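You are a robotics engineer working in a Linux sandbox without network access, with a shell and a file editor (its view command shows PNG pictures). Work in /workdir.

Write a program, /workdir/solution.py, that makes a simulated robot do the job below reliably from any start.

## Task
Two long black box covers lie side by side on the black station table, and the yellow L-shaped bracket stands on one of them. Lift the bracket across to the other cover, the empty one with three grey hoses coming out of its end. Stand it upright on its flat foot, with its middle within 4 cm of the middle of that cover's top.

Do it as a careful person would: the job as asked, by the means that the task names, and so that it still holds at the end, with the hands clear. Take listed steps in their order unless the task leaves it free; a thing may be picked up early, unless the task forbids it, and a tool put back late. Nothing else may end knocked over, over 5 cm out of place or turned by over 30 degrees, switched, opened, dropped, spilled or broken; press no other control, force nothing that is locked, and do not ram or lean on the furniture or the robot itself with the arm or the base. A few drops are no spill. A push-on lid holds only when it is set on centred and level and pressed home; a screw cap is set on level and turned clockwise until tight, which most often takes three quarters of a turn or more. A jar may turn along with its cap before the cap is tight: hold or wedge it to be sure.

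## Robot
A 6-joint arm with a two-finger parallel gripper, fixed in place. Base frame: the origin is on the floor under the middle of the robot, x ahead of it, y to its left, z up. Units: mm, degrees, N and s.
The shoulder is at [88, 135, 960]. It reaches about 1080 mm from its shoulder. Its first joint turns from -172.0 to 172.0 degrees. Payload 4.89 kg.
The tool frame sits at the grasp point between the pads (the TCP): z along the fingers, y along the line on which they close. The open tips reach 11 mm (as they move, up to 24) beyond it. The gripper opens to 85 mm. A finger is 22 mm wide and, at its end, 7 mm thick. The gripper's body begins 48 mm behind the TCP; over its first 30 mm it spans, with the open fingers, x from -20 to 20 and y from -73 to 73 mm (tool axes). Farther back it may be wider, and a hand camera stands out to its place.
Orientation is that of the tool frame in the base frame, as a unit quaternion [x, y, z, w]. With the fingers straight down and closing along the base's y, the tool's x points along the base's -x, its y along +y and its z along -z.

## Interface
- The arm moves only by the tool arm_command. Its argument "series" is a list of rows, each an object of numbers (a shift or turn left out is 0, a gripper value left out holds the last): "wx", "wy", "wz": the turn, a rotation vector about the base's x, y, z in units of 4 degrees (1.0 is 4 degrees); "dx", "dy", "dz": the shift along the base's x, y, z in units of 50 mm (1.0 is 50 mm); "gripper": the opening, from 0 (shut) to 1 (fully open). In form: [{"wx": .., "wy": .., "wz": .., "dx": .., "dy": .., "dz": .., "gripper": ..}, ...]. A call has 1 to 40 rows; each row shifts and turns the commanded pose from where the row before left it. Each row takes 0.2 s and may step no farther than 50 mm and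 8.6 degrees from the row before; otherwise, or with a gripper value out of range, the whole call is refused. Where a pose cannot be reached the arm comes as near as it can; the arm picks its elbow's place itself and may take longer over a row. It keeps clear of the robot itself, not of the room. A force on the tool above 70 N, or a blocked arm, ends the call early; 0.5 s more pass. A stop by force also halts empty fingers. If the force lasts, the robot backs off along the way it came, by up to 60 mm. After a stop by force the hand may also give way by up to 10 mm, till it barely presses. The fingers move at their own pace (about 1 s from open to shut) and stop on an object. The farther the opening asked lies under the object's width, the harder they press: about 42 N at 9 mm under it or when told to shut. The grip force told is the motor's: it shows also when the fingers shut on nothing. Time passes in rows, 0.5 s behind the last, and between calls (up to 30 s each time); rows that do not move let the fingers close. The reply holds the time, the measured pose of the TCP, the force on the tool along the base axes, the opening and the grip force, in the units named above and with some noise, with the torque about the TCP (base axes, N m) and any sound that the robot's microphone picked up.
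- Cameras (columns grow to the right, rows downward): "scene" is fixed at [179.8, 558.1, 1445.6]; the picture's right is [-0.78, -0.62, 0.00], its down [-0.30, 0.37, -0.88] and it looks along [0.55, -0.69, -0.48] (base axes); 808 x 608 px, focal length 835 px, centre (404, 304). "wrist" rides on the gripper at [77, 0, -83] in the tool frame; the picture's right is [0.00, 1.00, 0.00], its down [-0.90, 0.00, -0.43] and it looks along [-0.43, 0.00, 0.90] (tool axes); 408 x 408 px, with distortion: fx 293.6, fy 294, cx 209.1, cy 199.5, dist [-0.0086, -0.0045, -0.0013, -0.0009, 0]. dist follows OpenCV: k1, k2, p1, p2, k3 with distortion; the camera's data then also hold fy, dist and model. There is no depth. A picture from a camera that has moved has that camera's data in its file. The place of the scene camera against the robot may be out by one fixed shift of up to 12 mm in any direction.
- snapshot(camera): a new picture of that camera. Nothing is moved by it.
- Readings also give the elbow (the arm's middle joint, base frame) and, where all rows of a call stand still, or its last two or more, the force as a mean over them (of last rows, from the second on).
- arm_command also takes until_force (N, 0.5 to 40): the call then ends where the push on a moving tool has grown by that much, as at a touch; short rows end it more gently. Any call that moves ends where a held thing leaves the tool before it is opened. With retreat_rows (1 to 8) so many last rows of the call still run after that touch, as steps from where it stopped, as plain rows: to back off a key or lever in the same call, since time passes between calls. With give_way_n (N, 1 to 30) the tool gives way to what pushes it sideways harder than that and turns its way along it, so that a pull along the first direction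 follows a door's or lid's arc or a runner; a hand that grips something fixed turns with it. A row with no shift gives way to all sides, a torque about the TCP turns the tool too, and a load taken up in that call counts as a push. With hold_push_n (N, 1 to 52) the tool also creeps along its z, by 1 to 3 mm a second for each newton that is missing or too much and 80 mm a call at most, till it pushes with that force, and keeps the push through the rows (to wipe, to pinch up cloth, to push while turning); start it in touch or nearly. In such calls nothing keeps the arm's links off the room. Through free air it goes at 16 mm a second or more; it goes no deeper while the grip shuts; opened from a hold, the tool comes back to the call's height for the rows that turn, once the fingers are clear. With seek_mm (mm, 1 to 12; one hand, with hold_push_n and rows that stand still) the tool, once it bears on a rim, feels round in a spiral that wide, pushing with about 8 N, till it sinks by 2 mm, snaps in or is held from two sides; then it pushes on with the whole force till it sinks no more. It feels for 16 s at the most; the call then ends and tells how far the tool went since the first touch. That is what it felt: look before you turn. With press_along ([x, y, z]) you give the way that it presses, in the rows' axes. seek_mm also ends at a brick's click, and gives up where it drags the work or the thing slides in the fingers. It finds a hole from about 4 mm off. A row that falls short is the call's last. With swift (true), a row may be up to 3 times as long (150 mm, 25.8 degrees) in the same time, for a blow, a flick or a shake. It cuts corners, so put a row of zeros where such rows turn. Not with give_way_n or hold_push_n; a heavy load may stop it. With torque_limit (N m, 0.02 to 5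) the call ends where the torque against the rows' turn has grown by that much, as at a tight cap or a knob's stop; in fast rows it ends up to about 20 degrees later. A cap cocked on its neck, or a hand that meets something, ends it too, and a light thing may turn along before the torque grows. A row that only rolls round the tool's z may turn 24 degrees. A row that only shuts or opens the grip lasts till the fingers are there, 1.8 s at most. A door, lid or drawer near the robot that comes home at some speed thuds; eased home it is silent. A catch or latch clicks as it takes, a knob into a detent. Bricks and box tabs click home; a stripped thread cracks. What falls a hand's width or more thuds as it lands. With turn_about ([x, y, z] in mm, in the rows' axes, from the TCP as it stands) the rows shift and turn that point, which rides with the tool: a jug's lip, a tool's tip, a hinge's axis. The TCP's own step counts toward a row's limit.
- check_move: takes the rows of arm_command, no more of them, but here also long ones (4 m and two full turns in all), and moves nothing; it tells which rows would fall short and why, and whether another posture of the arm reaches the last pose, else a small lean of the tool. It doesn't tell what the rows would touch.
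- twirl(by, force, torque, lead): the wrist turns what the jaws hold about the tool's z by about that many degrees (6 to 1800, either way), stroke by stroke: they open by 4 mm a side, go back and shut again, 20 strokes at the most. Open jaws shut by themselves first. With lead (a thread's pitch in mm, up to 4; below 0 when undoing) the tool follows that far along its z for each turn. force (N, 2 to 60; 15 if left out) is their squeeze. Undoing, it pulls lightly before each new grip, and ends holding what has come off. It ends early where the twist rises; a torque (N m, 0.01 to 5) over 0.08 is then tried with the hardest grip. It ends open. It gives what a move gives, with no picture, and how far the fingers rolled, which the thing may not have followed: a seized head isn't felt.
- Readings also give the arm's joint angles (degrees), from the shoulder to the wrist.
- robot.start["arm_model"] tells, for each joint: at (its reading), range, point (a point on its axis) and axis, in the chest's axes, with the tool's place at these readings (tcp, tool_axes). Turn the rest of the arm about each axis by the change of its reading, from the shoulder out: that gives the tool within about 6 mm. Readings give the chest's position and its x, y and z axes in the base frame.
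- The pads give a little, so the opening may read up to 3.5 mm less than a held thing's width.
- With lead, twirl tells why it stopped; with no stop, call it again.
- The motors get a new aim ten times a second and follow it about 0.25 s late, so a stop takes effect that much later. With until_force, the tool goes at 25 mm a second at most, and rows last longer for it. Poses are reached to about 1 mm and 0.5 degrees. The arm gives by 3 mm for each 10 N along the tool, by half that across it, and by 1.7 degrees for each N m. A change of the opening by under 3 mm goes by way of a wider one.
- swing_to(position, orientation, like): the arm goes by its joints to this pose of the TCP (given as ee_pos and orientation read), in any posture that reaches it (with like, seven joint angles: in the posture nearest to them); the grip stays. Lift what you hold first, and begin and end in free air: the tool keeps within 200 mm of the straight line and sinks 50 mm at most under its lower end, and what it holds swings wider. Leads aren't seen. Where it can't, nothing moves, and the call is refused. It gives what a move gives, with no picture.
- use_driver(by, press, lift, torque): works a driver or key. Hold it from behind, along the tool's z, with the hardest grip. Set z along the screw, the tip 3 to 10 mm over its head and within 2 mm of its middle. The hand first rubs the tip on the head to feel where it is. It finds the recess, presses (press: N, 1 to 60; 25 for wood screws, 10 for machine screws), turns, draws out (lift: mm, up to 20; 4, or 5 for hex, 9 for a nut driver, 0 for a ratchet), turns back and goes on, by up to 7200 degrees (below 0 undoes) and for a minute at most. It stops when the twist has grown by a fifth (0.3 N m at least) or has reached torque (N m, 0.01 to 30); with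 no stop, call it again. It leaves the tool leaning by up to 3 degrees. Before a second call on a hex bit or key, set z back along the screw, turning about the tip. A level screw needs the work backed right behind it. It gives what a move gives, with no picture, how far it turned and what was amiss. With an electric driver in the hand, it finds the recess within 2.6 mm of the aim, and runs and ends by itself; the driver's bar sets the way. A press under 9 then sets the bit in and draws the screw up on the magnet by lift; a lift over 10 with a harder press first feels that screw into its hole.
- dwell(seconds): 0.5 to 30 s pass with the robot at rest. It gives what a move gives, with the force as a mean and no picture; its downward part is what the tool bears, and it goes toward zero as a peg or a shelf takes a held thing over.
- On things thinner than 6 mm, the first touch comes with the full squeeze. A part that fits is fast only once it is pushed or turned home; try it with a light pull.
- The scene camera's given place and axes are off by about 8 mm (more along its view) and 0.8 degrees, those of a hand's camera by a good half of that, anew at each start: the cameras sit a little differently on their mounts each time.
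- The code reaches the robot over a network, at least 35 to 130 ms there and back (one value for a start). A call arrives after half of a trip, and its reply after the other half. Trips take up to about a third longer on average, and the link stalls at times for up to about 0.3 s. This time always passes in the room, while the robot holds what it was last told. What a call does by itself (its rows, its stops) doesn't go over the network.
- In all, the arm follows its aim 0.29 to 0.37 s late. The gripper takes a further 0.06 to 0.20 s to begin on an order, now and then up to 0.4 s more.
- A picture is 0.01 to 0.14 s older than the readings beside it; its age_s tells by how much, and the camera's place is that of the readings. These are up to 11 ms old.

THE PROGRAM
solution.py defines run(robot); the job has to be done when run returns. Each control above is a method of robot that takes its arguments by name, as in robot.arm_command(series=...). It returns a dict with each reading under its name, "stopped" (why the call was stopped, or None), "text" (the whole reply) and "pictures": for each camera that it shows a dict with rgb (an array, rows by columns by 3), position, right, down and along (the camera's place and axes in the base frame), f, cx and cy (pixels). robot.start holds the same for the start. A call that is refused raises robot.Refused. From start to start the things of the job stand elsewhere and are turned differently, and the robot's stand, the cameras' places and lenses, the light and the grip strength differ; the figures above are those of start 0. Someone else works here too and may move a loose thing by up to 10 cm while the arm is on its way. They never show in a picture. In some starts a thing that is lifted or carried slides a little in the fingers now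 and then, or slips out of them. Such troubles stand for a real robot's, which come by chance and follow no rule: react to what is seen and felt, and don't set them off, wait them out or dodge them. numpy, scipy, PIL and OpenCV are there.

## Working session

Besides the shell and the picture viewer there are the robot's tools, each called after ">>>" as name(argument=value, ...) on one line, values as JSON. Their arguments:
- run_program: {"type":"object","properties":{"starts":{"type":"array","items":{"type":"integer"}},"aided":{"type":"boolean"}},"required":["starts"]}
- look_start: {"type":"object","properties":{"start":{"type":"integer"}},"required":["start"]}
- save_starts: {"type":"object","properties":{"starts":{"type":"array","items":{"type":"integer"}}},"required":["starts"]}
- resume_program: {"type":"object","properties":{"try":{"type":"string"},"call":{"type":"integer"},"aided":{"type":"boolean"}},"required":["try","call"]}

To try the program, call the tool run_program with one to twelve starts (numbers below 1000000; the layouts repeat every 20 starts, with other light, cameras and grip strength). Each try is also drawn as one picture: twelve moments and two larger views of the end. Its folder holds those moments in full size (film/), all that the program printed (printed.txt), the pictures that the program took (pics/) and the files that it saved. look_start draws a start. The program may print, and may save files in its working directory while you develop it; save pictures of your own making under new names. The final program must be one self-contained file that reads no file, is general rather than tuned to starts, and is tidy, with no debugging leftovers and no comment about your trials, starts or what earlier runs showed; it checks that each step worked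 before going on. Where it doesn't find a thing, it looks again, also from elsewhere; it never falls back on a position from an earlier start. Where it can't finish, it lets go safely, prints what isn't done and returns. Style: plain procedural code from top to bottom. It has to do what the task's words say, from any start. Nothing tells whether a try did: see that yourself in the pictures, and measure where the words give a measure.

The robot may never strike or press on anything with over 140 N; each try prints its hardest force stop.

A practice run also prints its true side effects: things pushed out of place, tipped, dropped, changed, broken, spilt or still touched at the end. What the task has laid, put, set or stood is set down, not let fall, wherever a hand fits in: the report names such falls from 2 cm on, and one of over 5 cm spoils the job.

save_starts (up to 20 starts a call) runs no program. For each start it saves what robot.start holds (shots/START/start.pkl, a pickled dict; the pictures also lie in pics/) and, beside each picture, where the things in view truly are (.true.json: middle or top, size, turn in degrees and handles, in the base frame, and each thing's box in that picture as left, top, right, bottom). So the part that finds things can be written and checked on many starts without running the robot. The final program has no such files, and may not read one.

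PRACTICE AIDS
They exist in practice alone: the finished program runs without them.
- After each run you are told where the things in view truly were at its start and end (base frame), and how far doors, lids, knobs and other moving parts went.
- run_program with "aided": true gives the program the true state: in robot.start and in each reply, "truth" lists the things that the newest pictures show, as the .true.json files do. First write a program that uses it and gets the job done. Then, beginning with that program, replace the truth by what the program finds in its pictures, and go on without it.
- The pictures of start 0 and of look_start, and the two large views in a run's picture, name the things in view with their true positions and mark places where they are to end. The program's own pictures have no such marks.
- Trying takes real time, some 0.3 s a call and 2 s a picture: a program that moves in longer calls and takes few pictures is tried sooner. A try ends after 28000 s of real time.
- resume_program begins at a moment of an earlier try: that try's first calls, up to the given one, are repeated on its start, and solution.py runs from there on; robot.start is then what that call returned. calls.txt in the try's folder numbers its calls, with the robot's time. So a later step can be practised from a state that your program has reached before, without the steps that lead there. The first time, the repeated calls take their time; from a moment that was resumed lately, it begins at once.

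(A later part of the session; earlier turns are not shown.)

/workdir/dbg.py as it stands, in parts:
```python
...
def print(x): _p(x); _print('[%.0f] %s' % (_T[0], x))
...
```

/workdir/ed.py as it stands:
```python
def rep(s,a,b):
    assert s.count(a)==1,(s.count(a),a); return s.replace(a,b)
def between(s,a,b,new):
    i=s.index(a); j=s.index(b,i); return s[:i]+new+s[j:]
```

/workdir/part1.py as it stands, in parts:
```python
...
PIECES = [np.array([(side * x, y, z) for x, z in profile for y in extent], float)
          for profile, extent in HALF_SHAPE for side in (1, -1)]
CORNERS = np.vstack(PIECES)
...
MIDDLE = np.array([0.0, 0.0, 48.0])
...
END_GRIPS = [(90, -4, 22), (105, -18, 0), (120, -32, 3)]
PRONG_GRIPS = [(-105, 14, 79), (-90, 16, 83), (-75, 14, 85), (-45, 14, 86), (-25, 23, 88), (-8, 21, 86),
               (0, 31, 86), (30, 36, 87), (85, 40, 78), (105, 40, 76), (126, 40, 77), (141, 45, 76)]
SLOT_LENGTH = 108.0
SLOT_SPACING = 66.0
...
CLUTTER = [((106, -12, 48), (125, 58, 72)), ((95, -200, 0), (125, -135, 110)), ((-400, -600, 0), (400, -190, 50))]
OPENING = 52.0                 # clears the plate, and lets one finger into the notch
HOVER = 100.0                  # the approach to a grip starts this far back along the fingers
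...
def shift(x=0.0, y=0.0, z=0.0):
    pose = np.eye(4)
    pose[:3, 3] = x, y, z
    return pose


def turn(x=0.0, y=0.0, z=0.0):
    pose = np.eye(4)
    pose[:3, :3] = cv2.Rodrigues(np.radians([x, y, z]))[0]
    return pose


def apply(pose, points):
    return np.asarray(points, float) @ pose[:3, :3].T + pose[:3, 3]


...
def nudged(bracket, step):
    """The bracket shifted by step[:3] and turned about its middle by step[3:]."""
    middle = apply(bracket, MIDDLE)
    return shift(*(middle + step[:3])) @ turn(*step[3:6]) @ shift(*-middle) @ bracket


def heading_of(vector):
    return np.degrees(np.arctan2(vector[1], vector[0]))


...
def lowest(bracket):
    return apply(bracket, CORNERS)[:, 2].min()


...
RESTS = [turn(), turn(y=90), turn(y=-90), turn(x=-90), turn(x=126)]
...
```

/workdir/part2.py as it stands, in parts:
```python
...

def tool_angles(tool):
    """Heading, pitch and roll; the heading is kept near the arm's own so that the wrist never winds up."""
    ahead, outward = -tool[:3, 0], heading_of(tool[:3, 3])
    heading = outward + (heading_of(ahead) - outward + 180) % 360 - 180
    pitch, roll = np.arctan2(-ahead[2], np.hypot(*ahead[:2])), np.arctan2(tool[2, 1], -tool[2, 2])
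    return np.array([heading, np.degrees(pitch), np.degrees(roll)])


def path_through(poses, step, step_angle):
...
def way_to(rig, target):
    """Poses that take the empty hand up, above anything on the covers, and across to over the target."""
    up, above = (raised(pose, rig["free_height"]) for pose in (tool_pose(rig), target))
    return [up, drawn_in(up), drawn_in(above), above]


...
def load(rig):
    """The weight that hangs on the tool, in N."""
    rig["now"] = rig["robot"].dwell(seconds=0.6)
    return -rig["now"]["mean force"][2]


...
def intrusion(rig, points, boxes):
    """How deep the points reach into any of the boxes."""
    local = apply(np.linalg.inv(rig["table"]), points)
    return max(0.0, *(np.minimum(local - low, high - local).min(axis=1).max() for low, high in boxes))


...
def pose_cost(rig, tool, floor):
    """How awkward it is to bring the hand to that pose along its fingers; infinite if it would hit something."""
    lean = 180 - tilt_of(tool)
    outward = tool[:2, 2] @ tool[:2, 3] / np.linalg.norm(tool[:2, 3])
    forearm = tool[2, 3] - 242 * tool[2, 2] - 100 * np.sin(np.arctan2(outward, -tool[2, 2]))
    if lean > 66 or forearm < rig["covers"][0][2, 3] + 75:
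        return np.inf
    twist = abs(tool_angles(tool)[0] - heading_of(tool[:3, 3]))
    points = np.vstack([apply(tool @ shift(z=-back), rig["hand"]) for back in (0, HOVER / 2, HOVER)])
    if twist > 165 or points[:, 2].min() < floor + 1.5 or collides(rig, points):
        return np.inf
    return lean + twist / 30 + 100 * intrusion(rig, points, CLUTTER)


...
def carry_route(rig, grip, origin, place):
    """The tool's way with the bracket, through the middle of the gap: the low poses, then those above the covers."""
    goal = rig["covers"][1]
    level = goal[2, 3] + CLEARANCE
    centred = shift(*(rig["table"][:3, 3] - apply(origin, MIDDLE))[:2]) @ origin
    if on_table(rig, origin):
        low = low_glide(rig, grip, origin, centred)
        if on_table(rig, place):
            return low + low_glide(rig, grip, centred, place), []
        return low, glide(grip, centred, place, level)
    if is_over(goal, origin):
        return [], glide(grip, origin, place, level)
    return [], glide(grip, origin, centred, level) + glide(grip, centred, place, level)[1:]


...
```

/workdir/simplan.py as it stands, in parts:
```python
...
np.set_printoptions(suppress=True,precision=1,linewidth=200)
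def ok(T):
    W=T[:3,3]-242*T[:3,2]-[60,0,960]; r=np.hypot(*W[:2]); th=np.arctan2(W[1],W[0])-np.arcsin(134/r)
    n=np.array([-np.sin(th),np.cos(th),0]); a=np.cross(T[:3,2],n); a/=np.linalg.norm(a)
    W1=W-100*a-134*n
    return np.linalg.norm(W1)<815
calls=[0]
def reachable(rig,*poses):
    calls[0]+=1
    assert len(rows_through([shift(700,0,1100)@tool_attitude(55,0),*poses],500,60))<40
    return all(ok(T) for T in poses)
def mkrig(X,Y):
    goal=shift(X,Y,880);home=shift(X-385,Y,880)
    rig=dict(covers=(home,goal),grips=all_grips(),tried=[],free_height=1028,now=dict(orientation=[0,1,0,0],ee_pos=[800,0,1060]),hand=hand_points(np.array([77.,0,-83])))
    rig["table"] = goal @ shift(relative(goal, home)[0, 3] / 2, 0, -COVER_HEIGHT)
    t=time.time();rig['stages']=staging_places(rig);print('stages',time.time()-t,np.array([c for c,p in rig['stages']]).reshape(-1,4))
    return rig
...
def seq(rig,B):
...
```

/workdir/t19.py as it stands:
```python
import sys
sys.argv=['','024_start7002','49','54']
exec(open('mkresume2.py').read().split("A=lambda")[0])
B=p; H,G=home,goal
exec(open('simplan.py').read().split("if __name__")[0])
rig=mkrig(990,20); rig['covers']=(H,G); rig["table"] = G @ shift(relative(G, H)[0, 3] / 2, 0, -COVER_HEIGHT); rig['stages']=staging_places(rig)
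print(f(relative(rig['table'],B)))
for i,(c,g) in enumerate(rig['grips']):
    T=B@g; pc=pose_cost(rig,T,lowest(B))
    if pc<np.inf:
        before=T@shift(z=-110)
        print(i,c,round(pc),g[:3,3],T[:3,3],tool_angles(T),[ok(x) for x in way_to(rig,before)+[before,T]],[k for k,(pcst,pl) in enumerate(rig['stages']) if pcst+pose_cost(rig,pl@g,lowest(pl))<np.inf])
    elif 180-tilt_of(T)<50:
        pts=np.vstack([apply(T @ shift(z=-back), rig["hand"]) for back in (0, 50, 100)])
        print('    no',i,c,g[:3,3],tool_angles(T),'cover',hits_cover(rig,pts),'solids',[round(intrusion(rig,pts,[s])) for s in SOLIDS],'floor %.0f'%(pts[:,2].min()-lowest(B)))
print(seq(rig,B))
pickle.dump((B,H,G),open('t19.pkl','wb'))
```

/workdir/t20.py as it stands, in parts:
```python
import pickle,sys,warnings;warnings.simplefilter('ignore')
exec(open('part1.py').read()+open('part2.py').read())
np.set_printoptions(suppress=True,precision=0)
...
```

>>> run_program(starts=[8012,8013,8014,8015,8016,8017,8018,8019,8020,8021,8022,8023])

```text
start 8012: the program ran to its end; ended at 68 s after 53 calls; force stops 0; side effects: none; picture: runs/027_start8012/film.png
truly, at the start (base frame, mm): yellow bracket middle [331.0, 421.0, 928.0], turned 47.0 degrees; right black cover top [686.0, 643.0, 880.0], turned 45.0 degrees
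truly, at the end (base frame, mm): yellow bracket middle [686.0, 644.0, 928.0], turned 46.0 degrees; right black cover top [686.0, 643.0, 880.0], turned 45.0 degrees; top chuck jaw middle [480.0, 694.0, 849.0], slid to 0.0 (shut 0.0, open 12.0); left chuck jaw middle [462.0, 675.0, 804.0], slid to 0.0 (shut 0.0, open 12.0); right chuck jaw middle [499.0, 712.0, 804.0], slid to 0.0 (shut 0.0, open 12.0)
truly, parts that move: top chuck jaw slides from 0 (shut) to 12 (open) mm: 0 at the start, 0 to 0 on the way, 0 at the end; left chuck jaw slides from 0 (shut) to 12 (open) mm: 0 at the start, 0 to 0 on the way, 0 at the end; right chuck jaw slides from 0 (shut) to 12 (open) mm: 0 at the start, 0 to 0 on the way, 0 at the end
Looking again: the bracket does not show where it was.
Done: the bracket stands 0 mm from the middle of the other cover.

start 8013: the program ran to its end; ended at 63 s after 48 calls; force stops 0; side effects: none; picture: runs/027_start8013/film.png
truly, at the start (base frame, mm): yellow bracket middle [331.0, 465.0, 928.0], turned -29.0 degrees; right black cover top [686.0, 643.0, 880.0], turned 45.0 degrees; top chuck jaw middle [480.0, 694.0, 849.0], slid to 0.0 (shut 0.0, open 12.0); left chuck jaw middle [462.0, 675.0, 804.0], slid to 0.0 (shut 0.0, open 12.0); right chuck jaw middle [499.0, 712.0, 804.0], slid to 0.0 (shut 0.0, open 12.0)
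truly, at the end (base frame, mm): yellow bracket middle [688.0, 643.0, 928.0], turned 45.0 degrees; right black cover top [686.0, 643.0, 880.0], turned 45.0 degrees; top chuck jaw middle [480.0, 694.0, 849.0], slid to 0.0 (shut 0.0, open 12.0); left chuck jaw middle [462.0, 675.0, 804.0], slid to 0.0 (shut 0.0, open 12.0); right chuck jaw middle [499.0, 712.0, 804.0], slid to 0.0 (shut 0.0, open 12.0)
truly, parts that move: top chuck jaw slides from 0 (shut) to 12 (open) mm: 0 at the start, 0 to 0 on the way, 0 at the end; left chuck jaw slides from 0 (shut) to 12 (open) mm: 0 at the start, 0 to 0 on the way, 0 at the end; right chuck jaw slides from 0 (shut) to 12 (open) mm: 0 at the start, 0 to 0 on the way, 0 at the end
Done: the bracket stands 1 mm from the middle of the other cover.

start 8014: the program ran to its end; ended at 68 s after 61 calls; force stops 0; side effects: none; picture: runs/027_start8014/film.png
truly, at the start (base frame, mm): yellow bracket middle [621.0, 122.0, 928.0], turned 55.0 degrees; right black cover top [990.0, 20.0, 880.0], turned 0.0 degrees
truly, at the end (base frame, mm): yellow bracket middle [990.0, 22.0, 928.0], turned -1.0 degrees; right black cover top [990.0, 20.0, 880.0], turned 0.0 degrees; top chuck jaw middle [880.0, 201.0, 849.0], slid to 0.0 (shut 0.0, open 12.0); left chuck jaw middle [854.0, 201.0, 804.0], slid to 0.0 (shut 0.0, open 12.0); right chuck jaw middle [907.0, 201.0, 804.0], slid to 0.0 (shut 0.0, open 12.0)
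truly, parts that move: top chuck jaw slides from 0 (shut) to 12 (open) mm: 0 at the start, 0 to 0 on the way, 0 at the end; left chuck jaw slides from 0 (shut) to 12 (open) mm: 0 at the start, 0 to 0 on the way, 0 at the end; right chuck jaw slides from 0 (shut) to 12 (open) mm: 0 at the start, 0 to 0 on the way, 0 at the end
Looking again: the bracket does not show where it was.
Done: the bracket stands 1 mm from the middle of the other cover.

start 8015: the program ran to its end; ended at 65 s after 55 calls; force stops 0; side effects: bracket tipped; bracket was dropped, not set down; picture: runs/027_start8015/film.png
truly, at the start (base frame, mm): yellow bracket middle [638.0, 140.0, 928.0], turned -79.0 degrees; right black cover top [990.0, -30.0, 880.0], turned 0.0 degrees; brass spigot middle [475.0, -410.0, 783.0], turned 0.0 degrees; brass spigot middle [403.0, -410.0, 783.0], turned 0.0 degrees; parts pallet middle [475.0, -378.0, 765.0], turned 0.0 degrees; steel spigot middle [331.0, -410.0, 783.0], turned 0.0 degrees; steel spigot middle [475.0, -478.0, 783.0], turned 0.0 degrees; steel spigot middle [403.0, -478.0, 783.0], turned 0.0 degrees
truly, at the end (base frame, mm): yellow bracket middle [737.0, 50.0, 791.0], turned -100.0 degrees; right black cover top [990.0, -30.0, 880.0], turned 0.0 degrees; top chuck jaw middle [880.0, 151.0, 849.0], slid to 0.0 (shut 0.0, open 12.0); left chuck jaw middle [854.0, 151.0, 804.0], slid to 0.0 (shut 0.0, open 12.0); right chuck jaw middle [907.0, 151.0, 804.0], slid to 0.0 (shut 0.0, open 12.0); red reject bin middle [907.0, 353.0, 819.0], turned 0.0 degrees
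truly, parts that move: top chuck jaw slides from 0 (shut) to 12 (open) mm: 0 at the start, 0 to 0 on the way, 0 at the end; left chuck jaw slides from 0 (shut) to 12 (open) mm: 0 at the start, 0 to 0 on the way, 0 at the end; right chuck jaw slides from 0 (shut) to 12 (open) mm: 0 at the start, 0 to 0 on the way, 0 at the end
Looking again: the bracket slipped out of the fingers on the way.
Not done: no safe grip reaches the bracket as it lies.

start 8016: the program ran to its end; ended at 67 s after 48 calls; force stops 0; side effects: none; picture: runs/027_start8016/film.png
truly, at the start (base frame, mm): yellow bracket middle [629.0, 188.0, 928.0], turned 176.0 degrees; right black cover top [990.0, 20.0, 880.0], turned 0.0 degrees; brass spigot middle [403.0, -360.0, 783.0], turned 0.0 degrees; steel spigot middle [331.0, -360.0, 783.0], turned 0.0 degrees; brass spigot middle [475.0, -360.0, 783.0], turned 0.0 degrees; steel spigot middle [403.0, -428.0, 783.0], turned 0.0 degrees; steel spigot middle [331.0, -428.0, 783.0], turned 0.0 degrees; steel spigot middle [475.0, -428.0, 783.0], turned 0.0 degrees; parts pallet middle [475.0, -328.0, 765.0], turned 0.0 degrees; hand brush middle [241.0, -470.0, 789.0], turned 90.0 degrees
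truly, at the end (base frame, mm): yellow bracket middle [989.0, 20.0, 928.0], turned -179.0 degrees; right black cover top [990.0, 20.0, 880.0], turned 0.0 degrees; top chuck jaw middle [880.0, 201.0, 849.0], slid to 0.0 (shut 0.0, open 12.0); left chuck jaw middle [854.0, 201.0, 804.0], slid to 0.0 (shut 0.0, open 12.0); right chuck jaw middle [907.0, 201.0, 804.0], slid to 0.0 (shut 0.0, open 12.0)
truly, parts that move: top chuck jaw slides from 0 (shut) to 12 (open) mm: 0 at the start, 0 to 0 on the way, 0 at the end; left chuck jaw slides from 0 (shut) to 12 (open) mm: 0 at the start, 0 to 0 on the way, 0 at the end; right chuck jaw slides from 0 (shut) to 12 (open) mm: 0 at the start, 0 to 0 on the way, 0 at the end
Done: the bracket stands 2 mm from the middle of the other cover.

start 8017: the program ran to its end; ended at 70 s after 55 calls; force stops 0; side effects: none; picture: runs/027_start8017/film.png
truly, at the start (base frame, mm): yellow bracket middle [305.0, 490.0, 928.0], turned 73.0 degrees; right black cover top [686.0, 643.0, 880.0], turned 45.0 degrees; top chuck jaw middle [480.0, 694.0, 849.0], slid to 0.0 (shut 0.0, open 12.0); left chuck jaw middle [462.0, 675.0, 804.0], slid to 0.0 (shut 0.0, open 12.0)
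truly, at the end (base frame, mm): yellow bracket middle [687.0, 642.0, 928.0], turned 46.0 degrees; right black cover top [686.0, 643.0, 880.0], turned 45.0 degrees; top chuck jaw middle [480.0, 694.0, 849.0], slid to 0.0 (shut 0.0, open 12.0); left chuck jaw middle [462.0, 675.0, 804.0], slid to 0.0 (shut 0.0, open 12.0); right chuck jaw middle [499.0, 712.0, 804.0], slid to 0.0 (shut 0.0, open 12.0)
truly, parts that move: top chuck jaw slides from 0 (shut) to 12 (open) mm: 0 at the start, 0 to 0 on the way, 0 at the end; left chuck jaw slides from 0 (shut) to 12 (open) mm: 0 at the start, 0 to 0 on the way, 0 at the end; right chuck jaw slides from 0 (shut) to 12 (open) mm: 0 at the start, 0 to 0 on the way, 0 at the end
Looking again: the bracket does not show where it was.
Done: the bracket stands 2 mm from the middle of the other cover.

start 8018: the program ran to its end; ended at 70 s after 50 calls; force stops 0; side effects: none; picture: runs/027_start8018/film.png
truly, at the start (base frame, mm): yellow bracket middle [638.0, 108.0, 928.0], turned 106.0 degrees; right black cover top [990.0, -30.0, 880.0], turned 0.0 degrees; top chuck jaw middle [880.0, 151.0, 849.0], slid to 0.0 (shut 0.0, open 12.0); left chuck jaw middle [854.0, 151.0, 804.0], slid to 0.0 (shut 0.0, open 12.0)
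truly, at the end (base frame, mm): yellow bracket middle [989.0, -31.0, 928.0], turned 180.0 degrees; right black cover top [990.0, -30.0, 880.0], turned 0.0 degrees; top chuck jaw middle [880.0, 151.0, 849.0], slid to 0.0 (shut 0.0, open 12.0); left chuck jaw middle [854.0, 151.0, 804.0], slid to 0.0 (shut 0.0, open 12.0); right chuck jaw middle [907.0, 151.0, 804.0], slid to 0.0 (shut 0.0, open 12.0)
truly, parts that move: top chuck jaw slides from 0 (shut) to 12 (open) mm: 0 at the start, 0 to 0 on the way, 0 at the end; left chuck jaw slides from 0 (shut) to 12 (open) mm: 0 at the start, 0 to 0 on the way, 0 at the end; right chuck jaw slides from 0 (shut) to 12 (open) mm: 0 at the start, 0 to 0 on the way, 0 at the end
Done: the bracket stands 1 mm from the middle of the other cover.

start 8019: the program ran to its end; ended at 64 s after 46 calls; force stops 0; side effects: none; picture: runs/027_start8019/film.png
truly, at the start (base frame, mm): yellow bracket middle [484.0, -313.0, 928.0], turned 139.0 degrees; right black cover top [643.0, -686.0, 880.0], turned -45.0 degrees; top chuck jaw middle [694.0, -480.0, 849.0], slid to 0.0 (shut 0.0, open 12.0)
truly, at the end (base frame, mm): yellow bracket middle [641.0, -687.0, 928.0], turned 135.0 degrees; right black cover top [643.0, -686.0, 880.0], turned -45.0 degrees; top chuck jaw middle [694.0, -480.0, 849.0], slid to 0.0 (shut 0.0, open 12.0); left chuck jaw middle [675.0, -462.0, 804.0], slid to 0.0 (shut 0.0, open 12.0); right chuck jaw middle [713.0, -499.0, 804.0], slid to 0.0 (shut 0.0, open 12.0)
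truly, parts that move: top chuck jaw slides from 0 (shut) to 12 (open) mm: 0 at the start, 0 to 0 on the way, 0 at the end; left chuck jaw slides from 0 (shut) to 12 (open) mm: 0 at the start, 0 to 0 on the way, 0 at the end; right chuck jaw slides from 0 (shut) to 12 (open) mm: 0 at the start, 0 to 0 on the way, 0 at the end
Done: the bracket stands 3 mm from the middle of the other cover.

start 8020: the program ran to its end; ended at 67 s after 48 calls; force stops 0; side effects: none; picture: runs/027_start8020/film.png
truly, at the start (base frame, mm): yellow bracket middle [569.0, 107.0, 928.0], turned 102.0 degrees; right black cover top [990.0, -30.0, 880.0], turned 0.0 degrees; brass spigot middle [403.0, -410.0, 783.0], turned 0.0 degrees; brass spigot middle [475.0, -410.0, 783.0], turned 0.0 degrees; parts pallet middle [475.0, -378.0, 765.0], turned 0.0 degrees; steel spigot middle [331.0, -410.0, 783.0], turned 0.0 degrees; steel spigot middle [403.0, -478.0, 783.0], turned 0.0 degrees; steel spigot middle [475.0, -478.0, 783.0], turned 0.0 degrees; steel spigot middle [331.0, -478.0, 783.0], turned 0.0 degrees
truly, at the end (base frame, mm): yellow bracket middle [991.0, -31.0, 928.0], turned 180.0 degrees; right black cover top [990.0, -30.0, 880.0], turned 0.0 degrees; top chuck jaw middle [880.0, 151.0, 849.0], slid to 0.0 (shut 0.0, open 12.0); left chuck jaw middle [854.0, 151.0, 804.0], slid to 0.0 (shut 0.0, open 12.0); right chuck jaw middle [907.0, 151.0, 804.0], slid to 0.0 (shut 0.0, open 12.0)
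truly, parts that move: top chuck jaw slides from 0 (shut) to 12 (open) mm: 0 at the start, 0 to 0 on the way, 0 at the end; right chuck jaw slides from 0 (shut) to 12 (open) mm: 0 at the start, 0 to 0 on the way, 0 at the end; left chuck jaw slides from 0 (shut) to 12 (open) mm: 0 at the start, 0 to 0 on the way, 0 at the end
Done: the bracket stands 0 mm from the middle of the other cover.

start 8021: the program ran to its end; ended at 74 s after 54 calls; force stops 0; side effects: none; picture: runs/027_start8021/film.png
truly, at the start (base frame, mm): yellow bracket middle [498.0, -310.0, 928.0], turned -93.0 degrees; right black cover top [644.0, -686.0, 880.0], turned -45.0 degrees
truly, at the end (base frame, mm): yellow bracket middle [641.0, -683.0, 928.0], turned -44.0 degrees; right black cover top [644.0, -686.0, 880.0], turned -45.0 degrees; top chuck jaw middle [694.0, -480.0, 849.0], slid to 0.0 (shut 0.0, open 12.0); left chuck jaw middle [676.0, -461.0, 804.0], slid to 0.0 (shut 0.0, open 12.0); right chuck jaw middle [713.0, -499.0, 804.0], slid to 0.0 (shut 0.0, open 12.0)
truly, parts that move: top chuck jaw slides from 0 (shut) to 12 (open) mm: 0 at the start, 0 to 0 on the way, 0 at the end; left chuck jaw slides from 0 (shut) to 12 (open) mm: 0 at the start, 0 to 0 on the way, 0 at the end; right chuck jaw slides from 0 (shut) to 12 (open) mm: 0 at the start, 0 to 0 on the way, 0 at the end
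Correcting: the bracket has moved in the fingers.
Correcting: the bracket has moved in the fingers.
Done: the bracket stands 3 mm from the middle of the other cover.

start 8022: the program ran to its end; ended at 85 s after 62 calls; force stops 0; side effects: none; picture: runs/027_start8022/film.png
truly, at the start (base frame, mm): yellow bracket middle [630.0, 126.0, 928.0], turned 13.0 degrees; right black cover top [990.0, 20.0, 880.0], turned 0.0 degrees
truly, at the end (base frame, mm): yellow bracket middle [990.0, 19.0, 928.0], turned 0.0 degrees; right black cover top [990.0, 20.0, 880.0], turned 0.0 degrees; top chuck jaw middle [880.0, 201.0, 849.0], slid to 0.0 (shut 0.0, open 12.0); left chuck jaw middle [854.0, 201.0, 804.0], slid to 0.0 (shut 0.0, open 12.0); right chuck jaw middle [907.0, 201.0, 804.0], slid to 0.0 (shut 0.0, open 12.0)
truly, parts that move: top chuck jaw slides from 0 (shut) to 12 (open) mm: 0 at the start, 0 to 0 on the way, 0 at the end; left chuck jaw slides from 0 (shut) to 12 (open) mm: 0 at the start, 0 to 0 on the way, 0 at the end; right chuck jaw slides from 0 (shut) to 12 (open) mm: 0 at the start, 0 to 0 on the way, 0 at the end
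Looking again: the bracket does not show where it was.
Done: the bracket stands 1 mm from the middle of the other cover.

start 8023: the program ran to its end; ended at 78 s after 75 calls; force stops 0; side effects: none; picture: runs/027_start8023/film.png
truly, at the start (base frame, mm): yellow bracket middle [668.0, 136.0, 928.0], turned 114.0 degrees; right black cover top [1040.0, 20.0, 880.0], turned 0.0 degrees
truly, at the end (base frame, mm): yellow bracket middle [1040.0, 17.0, 928.0], turned -180.0 degrees; right black cover top [1040.0, 20.0, 880.0], turned 0.0 degrees; top chuck jaw middle [930.0, 201.0, 849.0], slid to 0.0 (shut 0.0, open 12.0); left chuck jaw middle [904.0, 201.0, 804.0], slid to 0.0 (shut 0.0, open 12.0); right chuck jaw middle [957.0, 201.0, 804.0], slid to 0.0 (shut 0.0, open 12.0)
truly, parts that move: top chuck jaw slides from 0 (shut) to 12 (open) mm: 0 at the start, 0 to 0 on the way, 0 at the end; left chuck jaw slides from 0 (shut) to 12 (open) mm: 0 at the start, 0 to 0 on the way, 0 at the end; right chuck jaw slides from 0 (shut) to 12 (open) mm: 0 at the start, 0 to 0 on the way, 0 at the end
Looking again: the bracket does not show where it was.
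Done: the bracket stands 1 mm from the middle of the other cover.
```

View /workdir/runs/027_start8015/film.png

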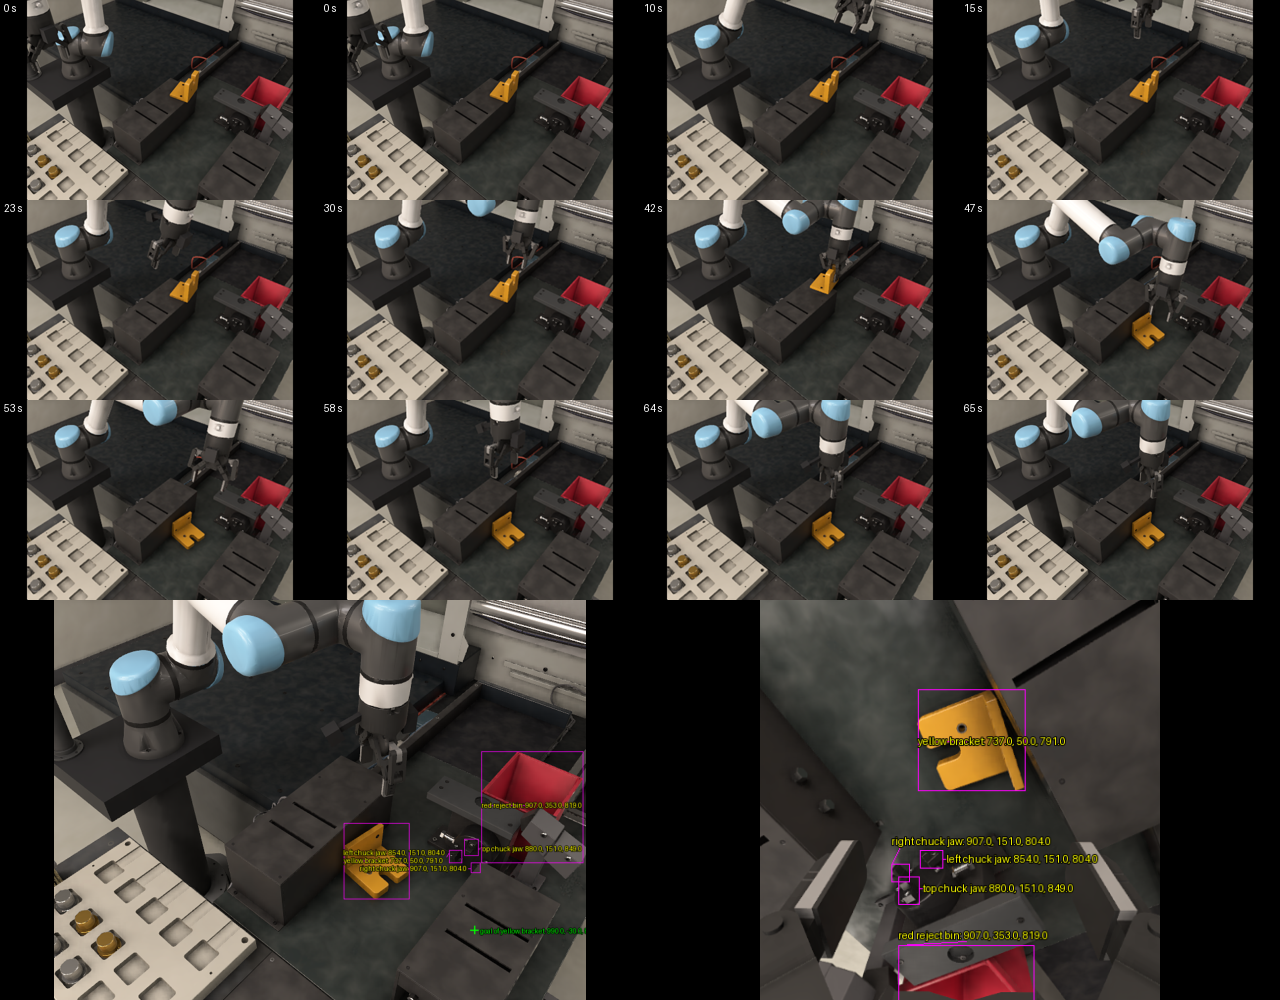

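```bash
cd /workdir && ls runs/027_start8015/pics | grep png | tr '\n' ' '; tail -28 runs/027_start8015/calls.txt | tr '\n' ';'; python - <<'E'
import pickle,glob
s=pickle.load(open(sorted(glob.glob('shots/*/start.pkl'))[0],'rb')); print(s['arm_model'])
E
```

```text
000_scene.png 000_wrist.png 001_scene.png 004_wrist.png 008_wrist.png 011_wrist.png 015_wrist.png 019_wrist.png 028_wrist.png 030_wrist.png 033_wrist.png 037_wrist.png 044_wrist.png 051_wrist.png 054_wrist.png 28 37.1 s snapshot;29 39.1 s arm_command;30 40.8 s arm_command;31 42.0 s dwell;32 42.1 s snapshot;33 45.0 s arm_command;34 47.1 s arm_command;35 49.5 s arm_command;36 49.5 s check_move;37 49.6 s snapshot;38 53.3 s arm_command;39 53.4 s check_move;40 53.5 s check_move;41 58.4 s arm_command;42 58.5 s snapshot;43 59.3 s check_move;44 63.3 s arm_command;45 63.3 s snapshot;46 64.3 s check_move;47 64.4 s check_move;48 64.5 s check_move;49 64.6 s check_move;50 64.7 s check_move;51 64.7 s check_move;52 64.8 s check_move;53 64.9 s check_move;54 65.0 s check_move;55 65.0 s check_move;{'at': [-11.52, 3.15, 0.0, 85.43, 88.58, 90.01, -11.54], 'range': [[-170.0, 170.0], [-95.0, 112.0], [0.0, 0.0], [2.0, 164.0], [-66.0, 273.0], [-170.0, 170.0], [-175.0, 175.0]], 'point': [[60.0, 0.0, 0.0], [87.6, 135.2, 0.0], [87.6, 135.2, 0.0], [84.3, 2.2, 424.4], [468.2, -76.1, 434.1], [493.6, 48.4, 434.1], [591.6, 28.4, 334.1]], 'axis': [[0.0, 0.0, 1.0], [0.1997, 0.9798, 0.0], [0.0, 0.0, 0.0], [0.1997, 0.9798, 0.0], [-0.1997, -0.9798, 0.0], [-0.9799, 0.1997, -0.0001], [0.0001, -0.0001, -1.0]], 'slides': [False, False, False, False, False, False, False], 'tcp': [591.6, 28.4, 192.1], 'tool_axes': [[-1.0, -0.0003, -0.0001], [-0.0003, 1.0, -0.0001], [0.0001, -0.0001, -1.0]]}
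```

```bash
cd /workdir && python - <<'E'
from ed import *
s=open('simplan.py').read()
s=rep(s,"    return np.linalg.norm(W1)<815\n","    return np.linalg.norm(W1)<815 and abs(j6(T))<175\n")
s=rep(s,"def ok(T):","""def j6(T):
    W=T[:3,3]-242*T[:3,2]-[60,0,960]; r=np.hypot(*W[:2]); th=np.arctan2(W[1],W[0])-np.arcsin(134/r)
    n=np.array([-np.sin(th),np.cos(th),0]); return np.degrees(np.arctan2(n@T[:3,0],n@T[:3,1]))
def ok(T):""")
s=rep(s,"    return all(ok(T) for T in poses)","    P=path_through(poses,500,60)\n    return all(ok(T) for T in P) and np.abs(np.diff([j6(T) for T in P]+[j6(P[-1])])).max()<180")
open('simplan.py','w').write(s)
s=open('t19.py').read()
s=rep(s,"sys.argv=['','024_start7002','49','54']\n","")
s=rep(s,"[ok(x) for x in way_to(rig,before)+[before,T]]","[round(j6(x)) for x in way_to(rig,before)+[before,T]]")
open('t19.py','w').write(s)
E
python t19.py 027_start8015 51 54 | cut -c1-200
```

```text
0.9907861916030416 mid[637.  139.3 929.4][-80.3   0.   -0. ] low 881.4 [ 3.3  3.9 -4.5]
[989.9 -30.7 881.4] [604.9 -34.7 881.4]
51 0.99 mid[737.4  51.8 787.8][-101.4   -0.4  -89.2] low 745.9
54 0.98 mid[735.5  49.9 792.5][-101.3   -0.3  -89.6] low 750.9
stages 0.6689534187316895 [[ 603.1  300.   603.   300. ]
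 [ 999.   695.9  998.9  695.9]
 [ 999.   695.9  998.9  695.9]
 [1777.8 1434.8 1777.9 1434.8]
 [2234.9 3137.6 2234.8    inf]
 [1248.  1845.1 1248.  1845.1]]
mid[-62.   80.6  41.1][-101.3   -0.3  -89.6] low -0.5
    no 2 20 [-0. -7.  5.] [-101.3   -0.3    0.4] cover True solids [0, 0, 0] floor 26
    no 3 20 [-0. -7.  5.] [78.7  0.3 -0.4] cover True solids [0, 0, 0] floor 26
    no 6 20 [-0.3 -7.   5. ] [-101.4  -15.3    0.4] cover True solids [0, 0, 0] floor 24
    no 7 20 [-0.3 -7.   5. ] [78.6 15.3 -0.4] cover True solids [0, 0, 0] floor 24
    no 10 20 [ 0.3 -7.   5. ] [-101.2   14.7    0.4] cover True solids [0, 0, 0] floor 24
    no 11 20 [ 0.3 -7.   5. ] [ 78.8 -14.7  -0.4] cover True solids [0, 0, 0] floor 24
    no 14 20 [-0.4 -6.9  5. ] [-101.5  -25.3    0.5] cover True solids [0, 3, 0] floor 23
    no 15 20 [-0.4 -6.9  5. ] [78.5 25.3 -0.5] cover True solids [0, 0, 0] floor 23
    no 18 20 [ 0.4 -6.9  5. ] [-101.1   24.7    0.5] cover True solids [0, 0, 0] floor 23
    no 19 20 [ 0.4 -6.9  5. ] [ 78.9 -24.7  -0.5] cover True solids [0, 0, 0] floor 23
    no 22 20 [ -3.5 -11.    5. ] [-101.6  -35.3    0.5] cover True solids [0, 10, 0] floor 28
    no 23 20 [ -3.5 -11.    5. ] [78.4 35.3 -0.5] cover True solids [0, 0, 0] floor 28
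    no 26 20 [  3.5 -11.    5. ] [-101.    34.7    0.5] cover True solids [0, 0, 0] floor 28
    no 27 20 [  3.5 -11.    5. ] [ 79.  -34.7  -0.5] cover True solids [0, 0, 0] floor 28
    no 30 20 [-10.7 -16.7   5. ] [-101.8  -45.3    0.6] cover True solids [0, 17, 0] floor 34
    no 31 20 [-10.7 -16.7   5. ] [78.2 45.3 -0.6] cover True solids [0, 15, 0] floor 34
    no 34 20 [ 10.7 -16.7   5. ] [-100.9   44.7    0.6] cover True solids [0, 0, 0] floor 34
    no 35 20 [ 10.7 -16.7   5. ] [ 79.1 -44.7  -0.6] cover True solids [0, 0, 0] floor 34
    no 92 150 [-28.  -8.   5.] [-101.3   -0.3    0.4] cover True solids [0, 0, 0] floor 27
    no 93 150 [-28.  -8.   5.] [78.7  0.3 -0.4] cover True solids [0, 0, 0] floor 27
    no 94 150 [-28.  -8.   5.] [-101.4  -15.3    0.4] cover True solids [0, 3, 0] floor 25
    no 95 150 [-28.  -8.   5.] [78.6 15.3 -0.4] cover True solids [0, 0, 0] floor 25
    no 96 150 [28. -8.  5.] [-101.3   -0.3    0.4] cover True solids [0, 0, 0] floor 27
    no 97 150 [28. -8.  5.] [78.7  0.3 -0.4] cover True solids [0, 0, 0] floor 27
    no 98 150 [28. -8.  5.] [-101.2   14.7    0.4] cover True solids [0, 0, 0] floor 25
    no 99 150 [28. -8.  5.] [ 78.8 -14.7  -0.4] cover True solids [0, 0, 0] floor 25
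    no 100 300 [31. 14. 79.] [168.7  15.4   0.3] cover False solids [0, 0, 0] floor 4
    no 101 300 [31. 14. 79.] [-11.3 -15.4  -0.3] cover True solids [0, 0, 0] floor 4
    no 102 300 [31. 16. 83.] [168.7   0.4   0.3] cover False solids [0, 0, 0] floor 4
    no 103 300 [31. 16. 83.] [-11.3  -0.4  -0.3] cover True solids [0, 0, 0] floor 4
    no 104 300 [31. 14. 85.] [168.6 -14.6   0.3] cover False solids [0, 0, 0] floor 4
    no 105 300 [31. 14. 85.] [-11.4  14.6  -0.3] cover True solids [0, 0, 0] floor 4
    no 106 300 [31. 14. 86.] [168.4 -44.6   0.4] cover True solids [0, 0, 0] floor 4
    no 107 300 [31. 14. 86.] [-11.6  44.6  -0.4] cover True solids [0, 0, 0] floor 4
124 300 21 [-31.  14.  79.] [772.   74.2 778.5] [168.7  15.4   0.3] [-10, -13, -174, -173, -173, -173] [12, 13, 14]
    no 125 300 [-31.  14.  79.] [-11.3 -15.4  -0.3] cover True solids [0, 0, 0] floor 3
126 300 6 [-31.  16.  83.] [776.   73.4 776.6] [168.7   0.4   0.3] [-10, -13, -175, -173, -173, -173] [12, 14]
    no 127 300 [-31.  16.  83.] [-11.3  -0.4  -0.3] cover True solids [0, 0, 0] floor 3
    no 128 300 [-31.  14.  85.] [168.6 -14.6   0.3] cover True solids [1, 0, 0] floor 4
    no 129 300 [-31.  14.  85.] [-11.4  14.6  -0.3] cover False solids [1, 0, 0] floor 4
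    no 130 300 [-31.  14.  86.] [168.4 -44.6   0.4] cover True solids [1, 0, 0] floor 4
    no 131 300 [-31.  14.  86.] [-11.6  44.6  -0.4] cover True solids [1, 0, 0] floor 4
B STUCK
```

```bash
cd /workdir && nproc && cat > t24.py <<'E'
exec(open('simplan.py').read().split("if __name__")[0])
from multiprocessing import Pool
import io,contextlib
REAL=[((38,168,0),(150,205,115)),((-40,213,0),(150,500,160))]
with contextlib.redirect_stdout(io.StringIO()): rigs=[mkrig(X,Y) for X,Y in ((990,20),(990,-30),(1040,20),(940,-30))]
rng=np.random.default_rng(int(sys.argv[2]) if len(sys.argv)>2 else 2); cases=[]
while len(cases)<int(sys.argv[1]):
    r=rng.integers(4); rig=rigs[r]
    k=rng.choice([0,1,2,3,3,3,3,4]); yaw=rng.uniform(0,360) if rng.random()<.6 else rng.choice([0,90,180,270])+rng.normal(0,8)
    A=turn(z=yaw)@RESTS[k]@shift(*-MIDDLE); P=apply(A,CORNERS)
    lo,hi=-119-P[:,0].min(),119-P[:,0].max(); x=np.clip(rng.uniform(lo-10,hi+10),lo,hi); y=rng.uniform(-70,130)
    B=rig['table']@shift(x,y,-lowest(A))@A
    pts=np.vstack([apply(B,np.linspace(a,b,5)) for p in PIECES for a,b in itertools.combinations(p,2)])
    if intrusion(rig,pts,REAL)==0: cases.append((r,B,(int(r),int(k),round(yaw%360),round(x),round(y),round(min(x-lo,hi-x)))))
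def work(c): return seq(rigs[c[0]],c[1])
if __name__=='__main__':
    with Pool() as p: R=p.map(work,cases,4)
    bad=sorted((c[2][1:],c[2][0],s) for c,s in zip(cases,R) if 'goal' not in s)
    print(len(bad),'of',len(R),'mean steps %.2f'%np.mean([s.count('>') for s in R]),'high',sum('^' in s for s in R))
    for b in bad: print(b)
E
time OMP_NUM_THREADS=1 python t24.py 400
```

```text
2
11 of 400 mean steps 2.99 high 24
((1, 165, 17, 128, 45), 2, 'E STUCK')
((1, 359, -45, 120, 25), 1, 'E STUCK')
((2, 5, 18, 109, 49), 1, 'E STUCK')
((3, 82, 11, -1, 54), 2, 'B STUCK')
((3, 271, -54, 109, 16), 2, 'B STUCK')
((3, 276, -55, 119, 11), 2, 'B STUCK')
((4, 107, 46, 87, 0), 2, 'T STUCK')
((4, 251, 1, -48, 42), 3, 'T STUCK')
((4, 265, -53, 118, 0), 3, 'T STUCK')
((4, 269, -35, 97, 20), 2, 'T STUCK')
((4, 281, -22, 42, 27), 1, 'T STUCK')
real	1m38.617s
user	3m7.277s
sys	0m0.093s
```

```bash
cd /workdir && python - <<'E'
from ed import *
s=open('part1.py').read()
s=between(s,"PRONG_GRIPS = ","SLOT_LENGTH =",'''PRONG_GRIPS = [(-105, 14, 79), (-90, 16, 83), (-75, 14, 85), (-60, 14, 86), (-45, 14, 86), (-25, 23, 88), (-8, 21, 86),
               (0, 31, 86), (30, 36, 87), (85, 40, 78), (105, 40, 76), (126, 40, 77), (141, 45, 76)]
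''')
s=rep(s,"OPENING = 52.0 ","""WRIST_LENGTH = 242.0           # from the TCP back to the wrist's middle joint
WRIST_OFFSET = 134.0           # of that joint from the plane in which the arm bends
FIRST_AXIS = (60.0, 0.0)       # where the arm's first joint stands
MAX_TWIST = 174.0              # of the last joint, either way
OPENING = 52.0 """)
open('part1.py','w').write(s)
s=open('part2.py').read()
s=between(s,"def tool_angles(","    pitch, roll =",'''def arm_heading(tool):
    wrist = apply(tool, (0, 0, -WRIST_LENGTH))[:2] - FIRST_AXIS
    return heading_of(wrist) - np.degrees(np.arcsin(min(1.0, WRIST_OFFSET / np.linalg.norm(wrist))))


def twist_of(tool):
    """How far the hand is turned from the arm's own heading."""
    return (heading_of(-tool[:3, 0]) - arm_heading(tool) + 180) % 360 - 180


def tool_angles(tool):
    """Heading, pitch and roll; the heading is kept near the arm's own so that the wrist never winds up."""
    ahead, heading = -tool[:3, 0], arm_heading(tool) + twist_of(tool)
''')
s=rep(s,"tool[2, 3] - 242 * tool[2, 2]","tool[2, 3] - WRIST_LENGTH * tool[2, 2]")
s=rep(s,"twist = abs(tool_angles(tool)[0] - heading_of(tool[:3, 3]))","twist = abs(twist_of(tool))")
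s=rep(s,"if twist > 165 or","if twist > MAX_TWIST or")
s=rep(s,"""    centred = shift(*(rig["table"][:3, 3] - apply(origin, MIDDLE))[:2]) @ origin
""","""    twist = twist_of(origin @ grip)
    unwinding = np.clip(twist, 25 - MAX_TWIST, MAX_TWIST - 25) - twist
    centred = nudged(origin, np.r_[(rig["table"][:3, 3] - apply(origin, MIDDLE))[:2], 0, 0, 0, unwinding])
""")
open('part2.py','w').write(s)
E
python t19.py 027_start8015 51 54 | grep -v "    no" | cut -c1-200; time OMP_NUM_THREADS=1 python t24.py 400
```

```text
0.9907861916030416 mid[637.  139.3 929.4][-80.3   0.   -0. ] low 881.4 [ 3.3  3.9 -4.5]
[989.9 -30.7 881.4] [604.9 -34.7 881.4]
51 0.99 mid[737.4  51.8 787.8][-101.4   -0.4  -89.2] low 745.9
54 0.98 mid[735.5  49.9 792.5][-101.3   -0.3  -89.6] low 750.9
stages 0.890350341796875 [[ 602.9  300.   603.1  300. ]
 [ 998.9  696.6  999.6  695.9]
 [ 999.5  695.9  999.   696.5]
 [1778.5 1434.8 1599.5 1435.4]
 [2234.5 3137.3 2235.5 3142.7]
 [1248.4 1845.4 1247.8 1845.4]]
mid[-62.   80.6  41.1][-101.3   -0.3  -89.6] low -0.5
107 300 30 [31. 14. 86.] [766.7  12.  778.9] [-11.5  29.6  -0.3] [-10, -13, -1, 1, 1, 1] [0, 12, 14]
126 300 21 [-31.  14.  79.] [772.   74.2 778.5] [168.7  15.4   0.3] [-10, -13, -174, -173, -173, -173] [12, 13, 14, 15]
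128 300 6 [-31.  16.  83.] [776.   73.4 776.6] [168.7   0.4   0.3] [-10, -13, -175, -173, -173, -173] [12, 14]
B -r> B -f> E -p60> goal
8 of 400 mean steps 2.38 high 41
((1, 359, -45, 120, 25), 1, 'E STUCK')
((2, 5, 18, 109, 49), 1, 'E STUCK')
((3, 82, 11, -1, 54), 2, 'B STUCK')
((3, 271, -54, 109, 16), 2, 'B STUCK')
((4, 107, 46, 87, 0), 2, 'T STUCK')
((4, 251, 1, -48, 42), 3, 'T STUCK')
((4, 265, -53, 118, 0), 3, 'T STUCK')
((4, 269, -35, 97, 20), 2, 'T STUCK')
real	1m48.111s
user	3m26.305s
sys	0m0.073s
```

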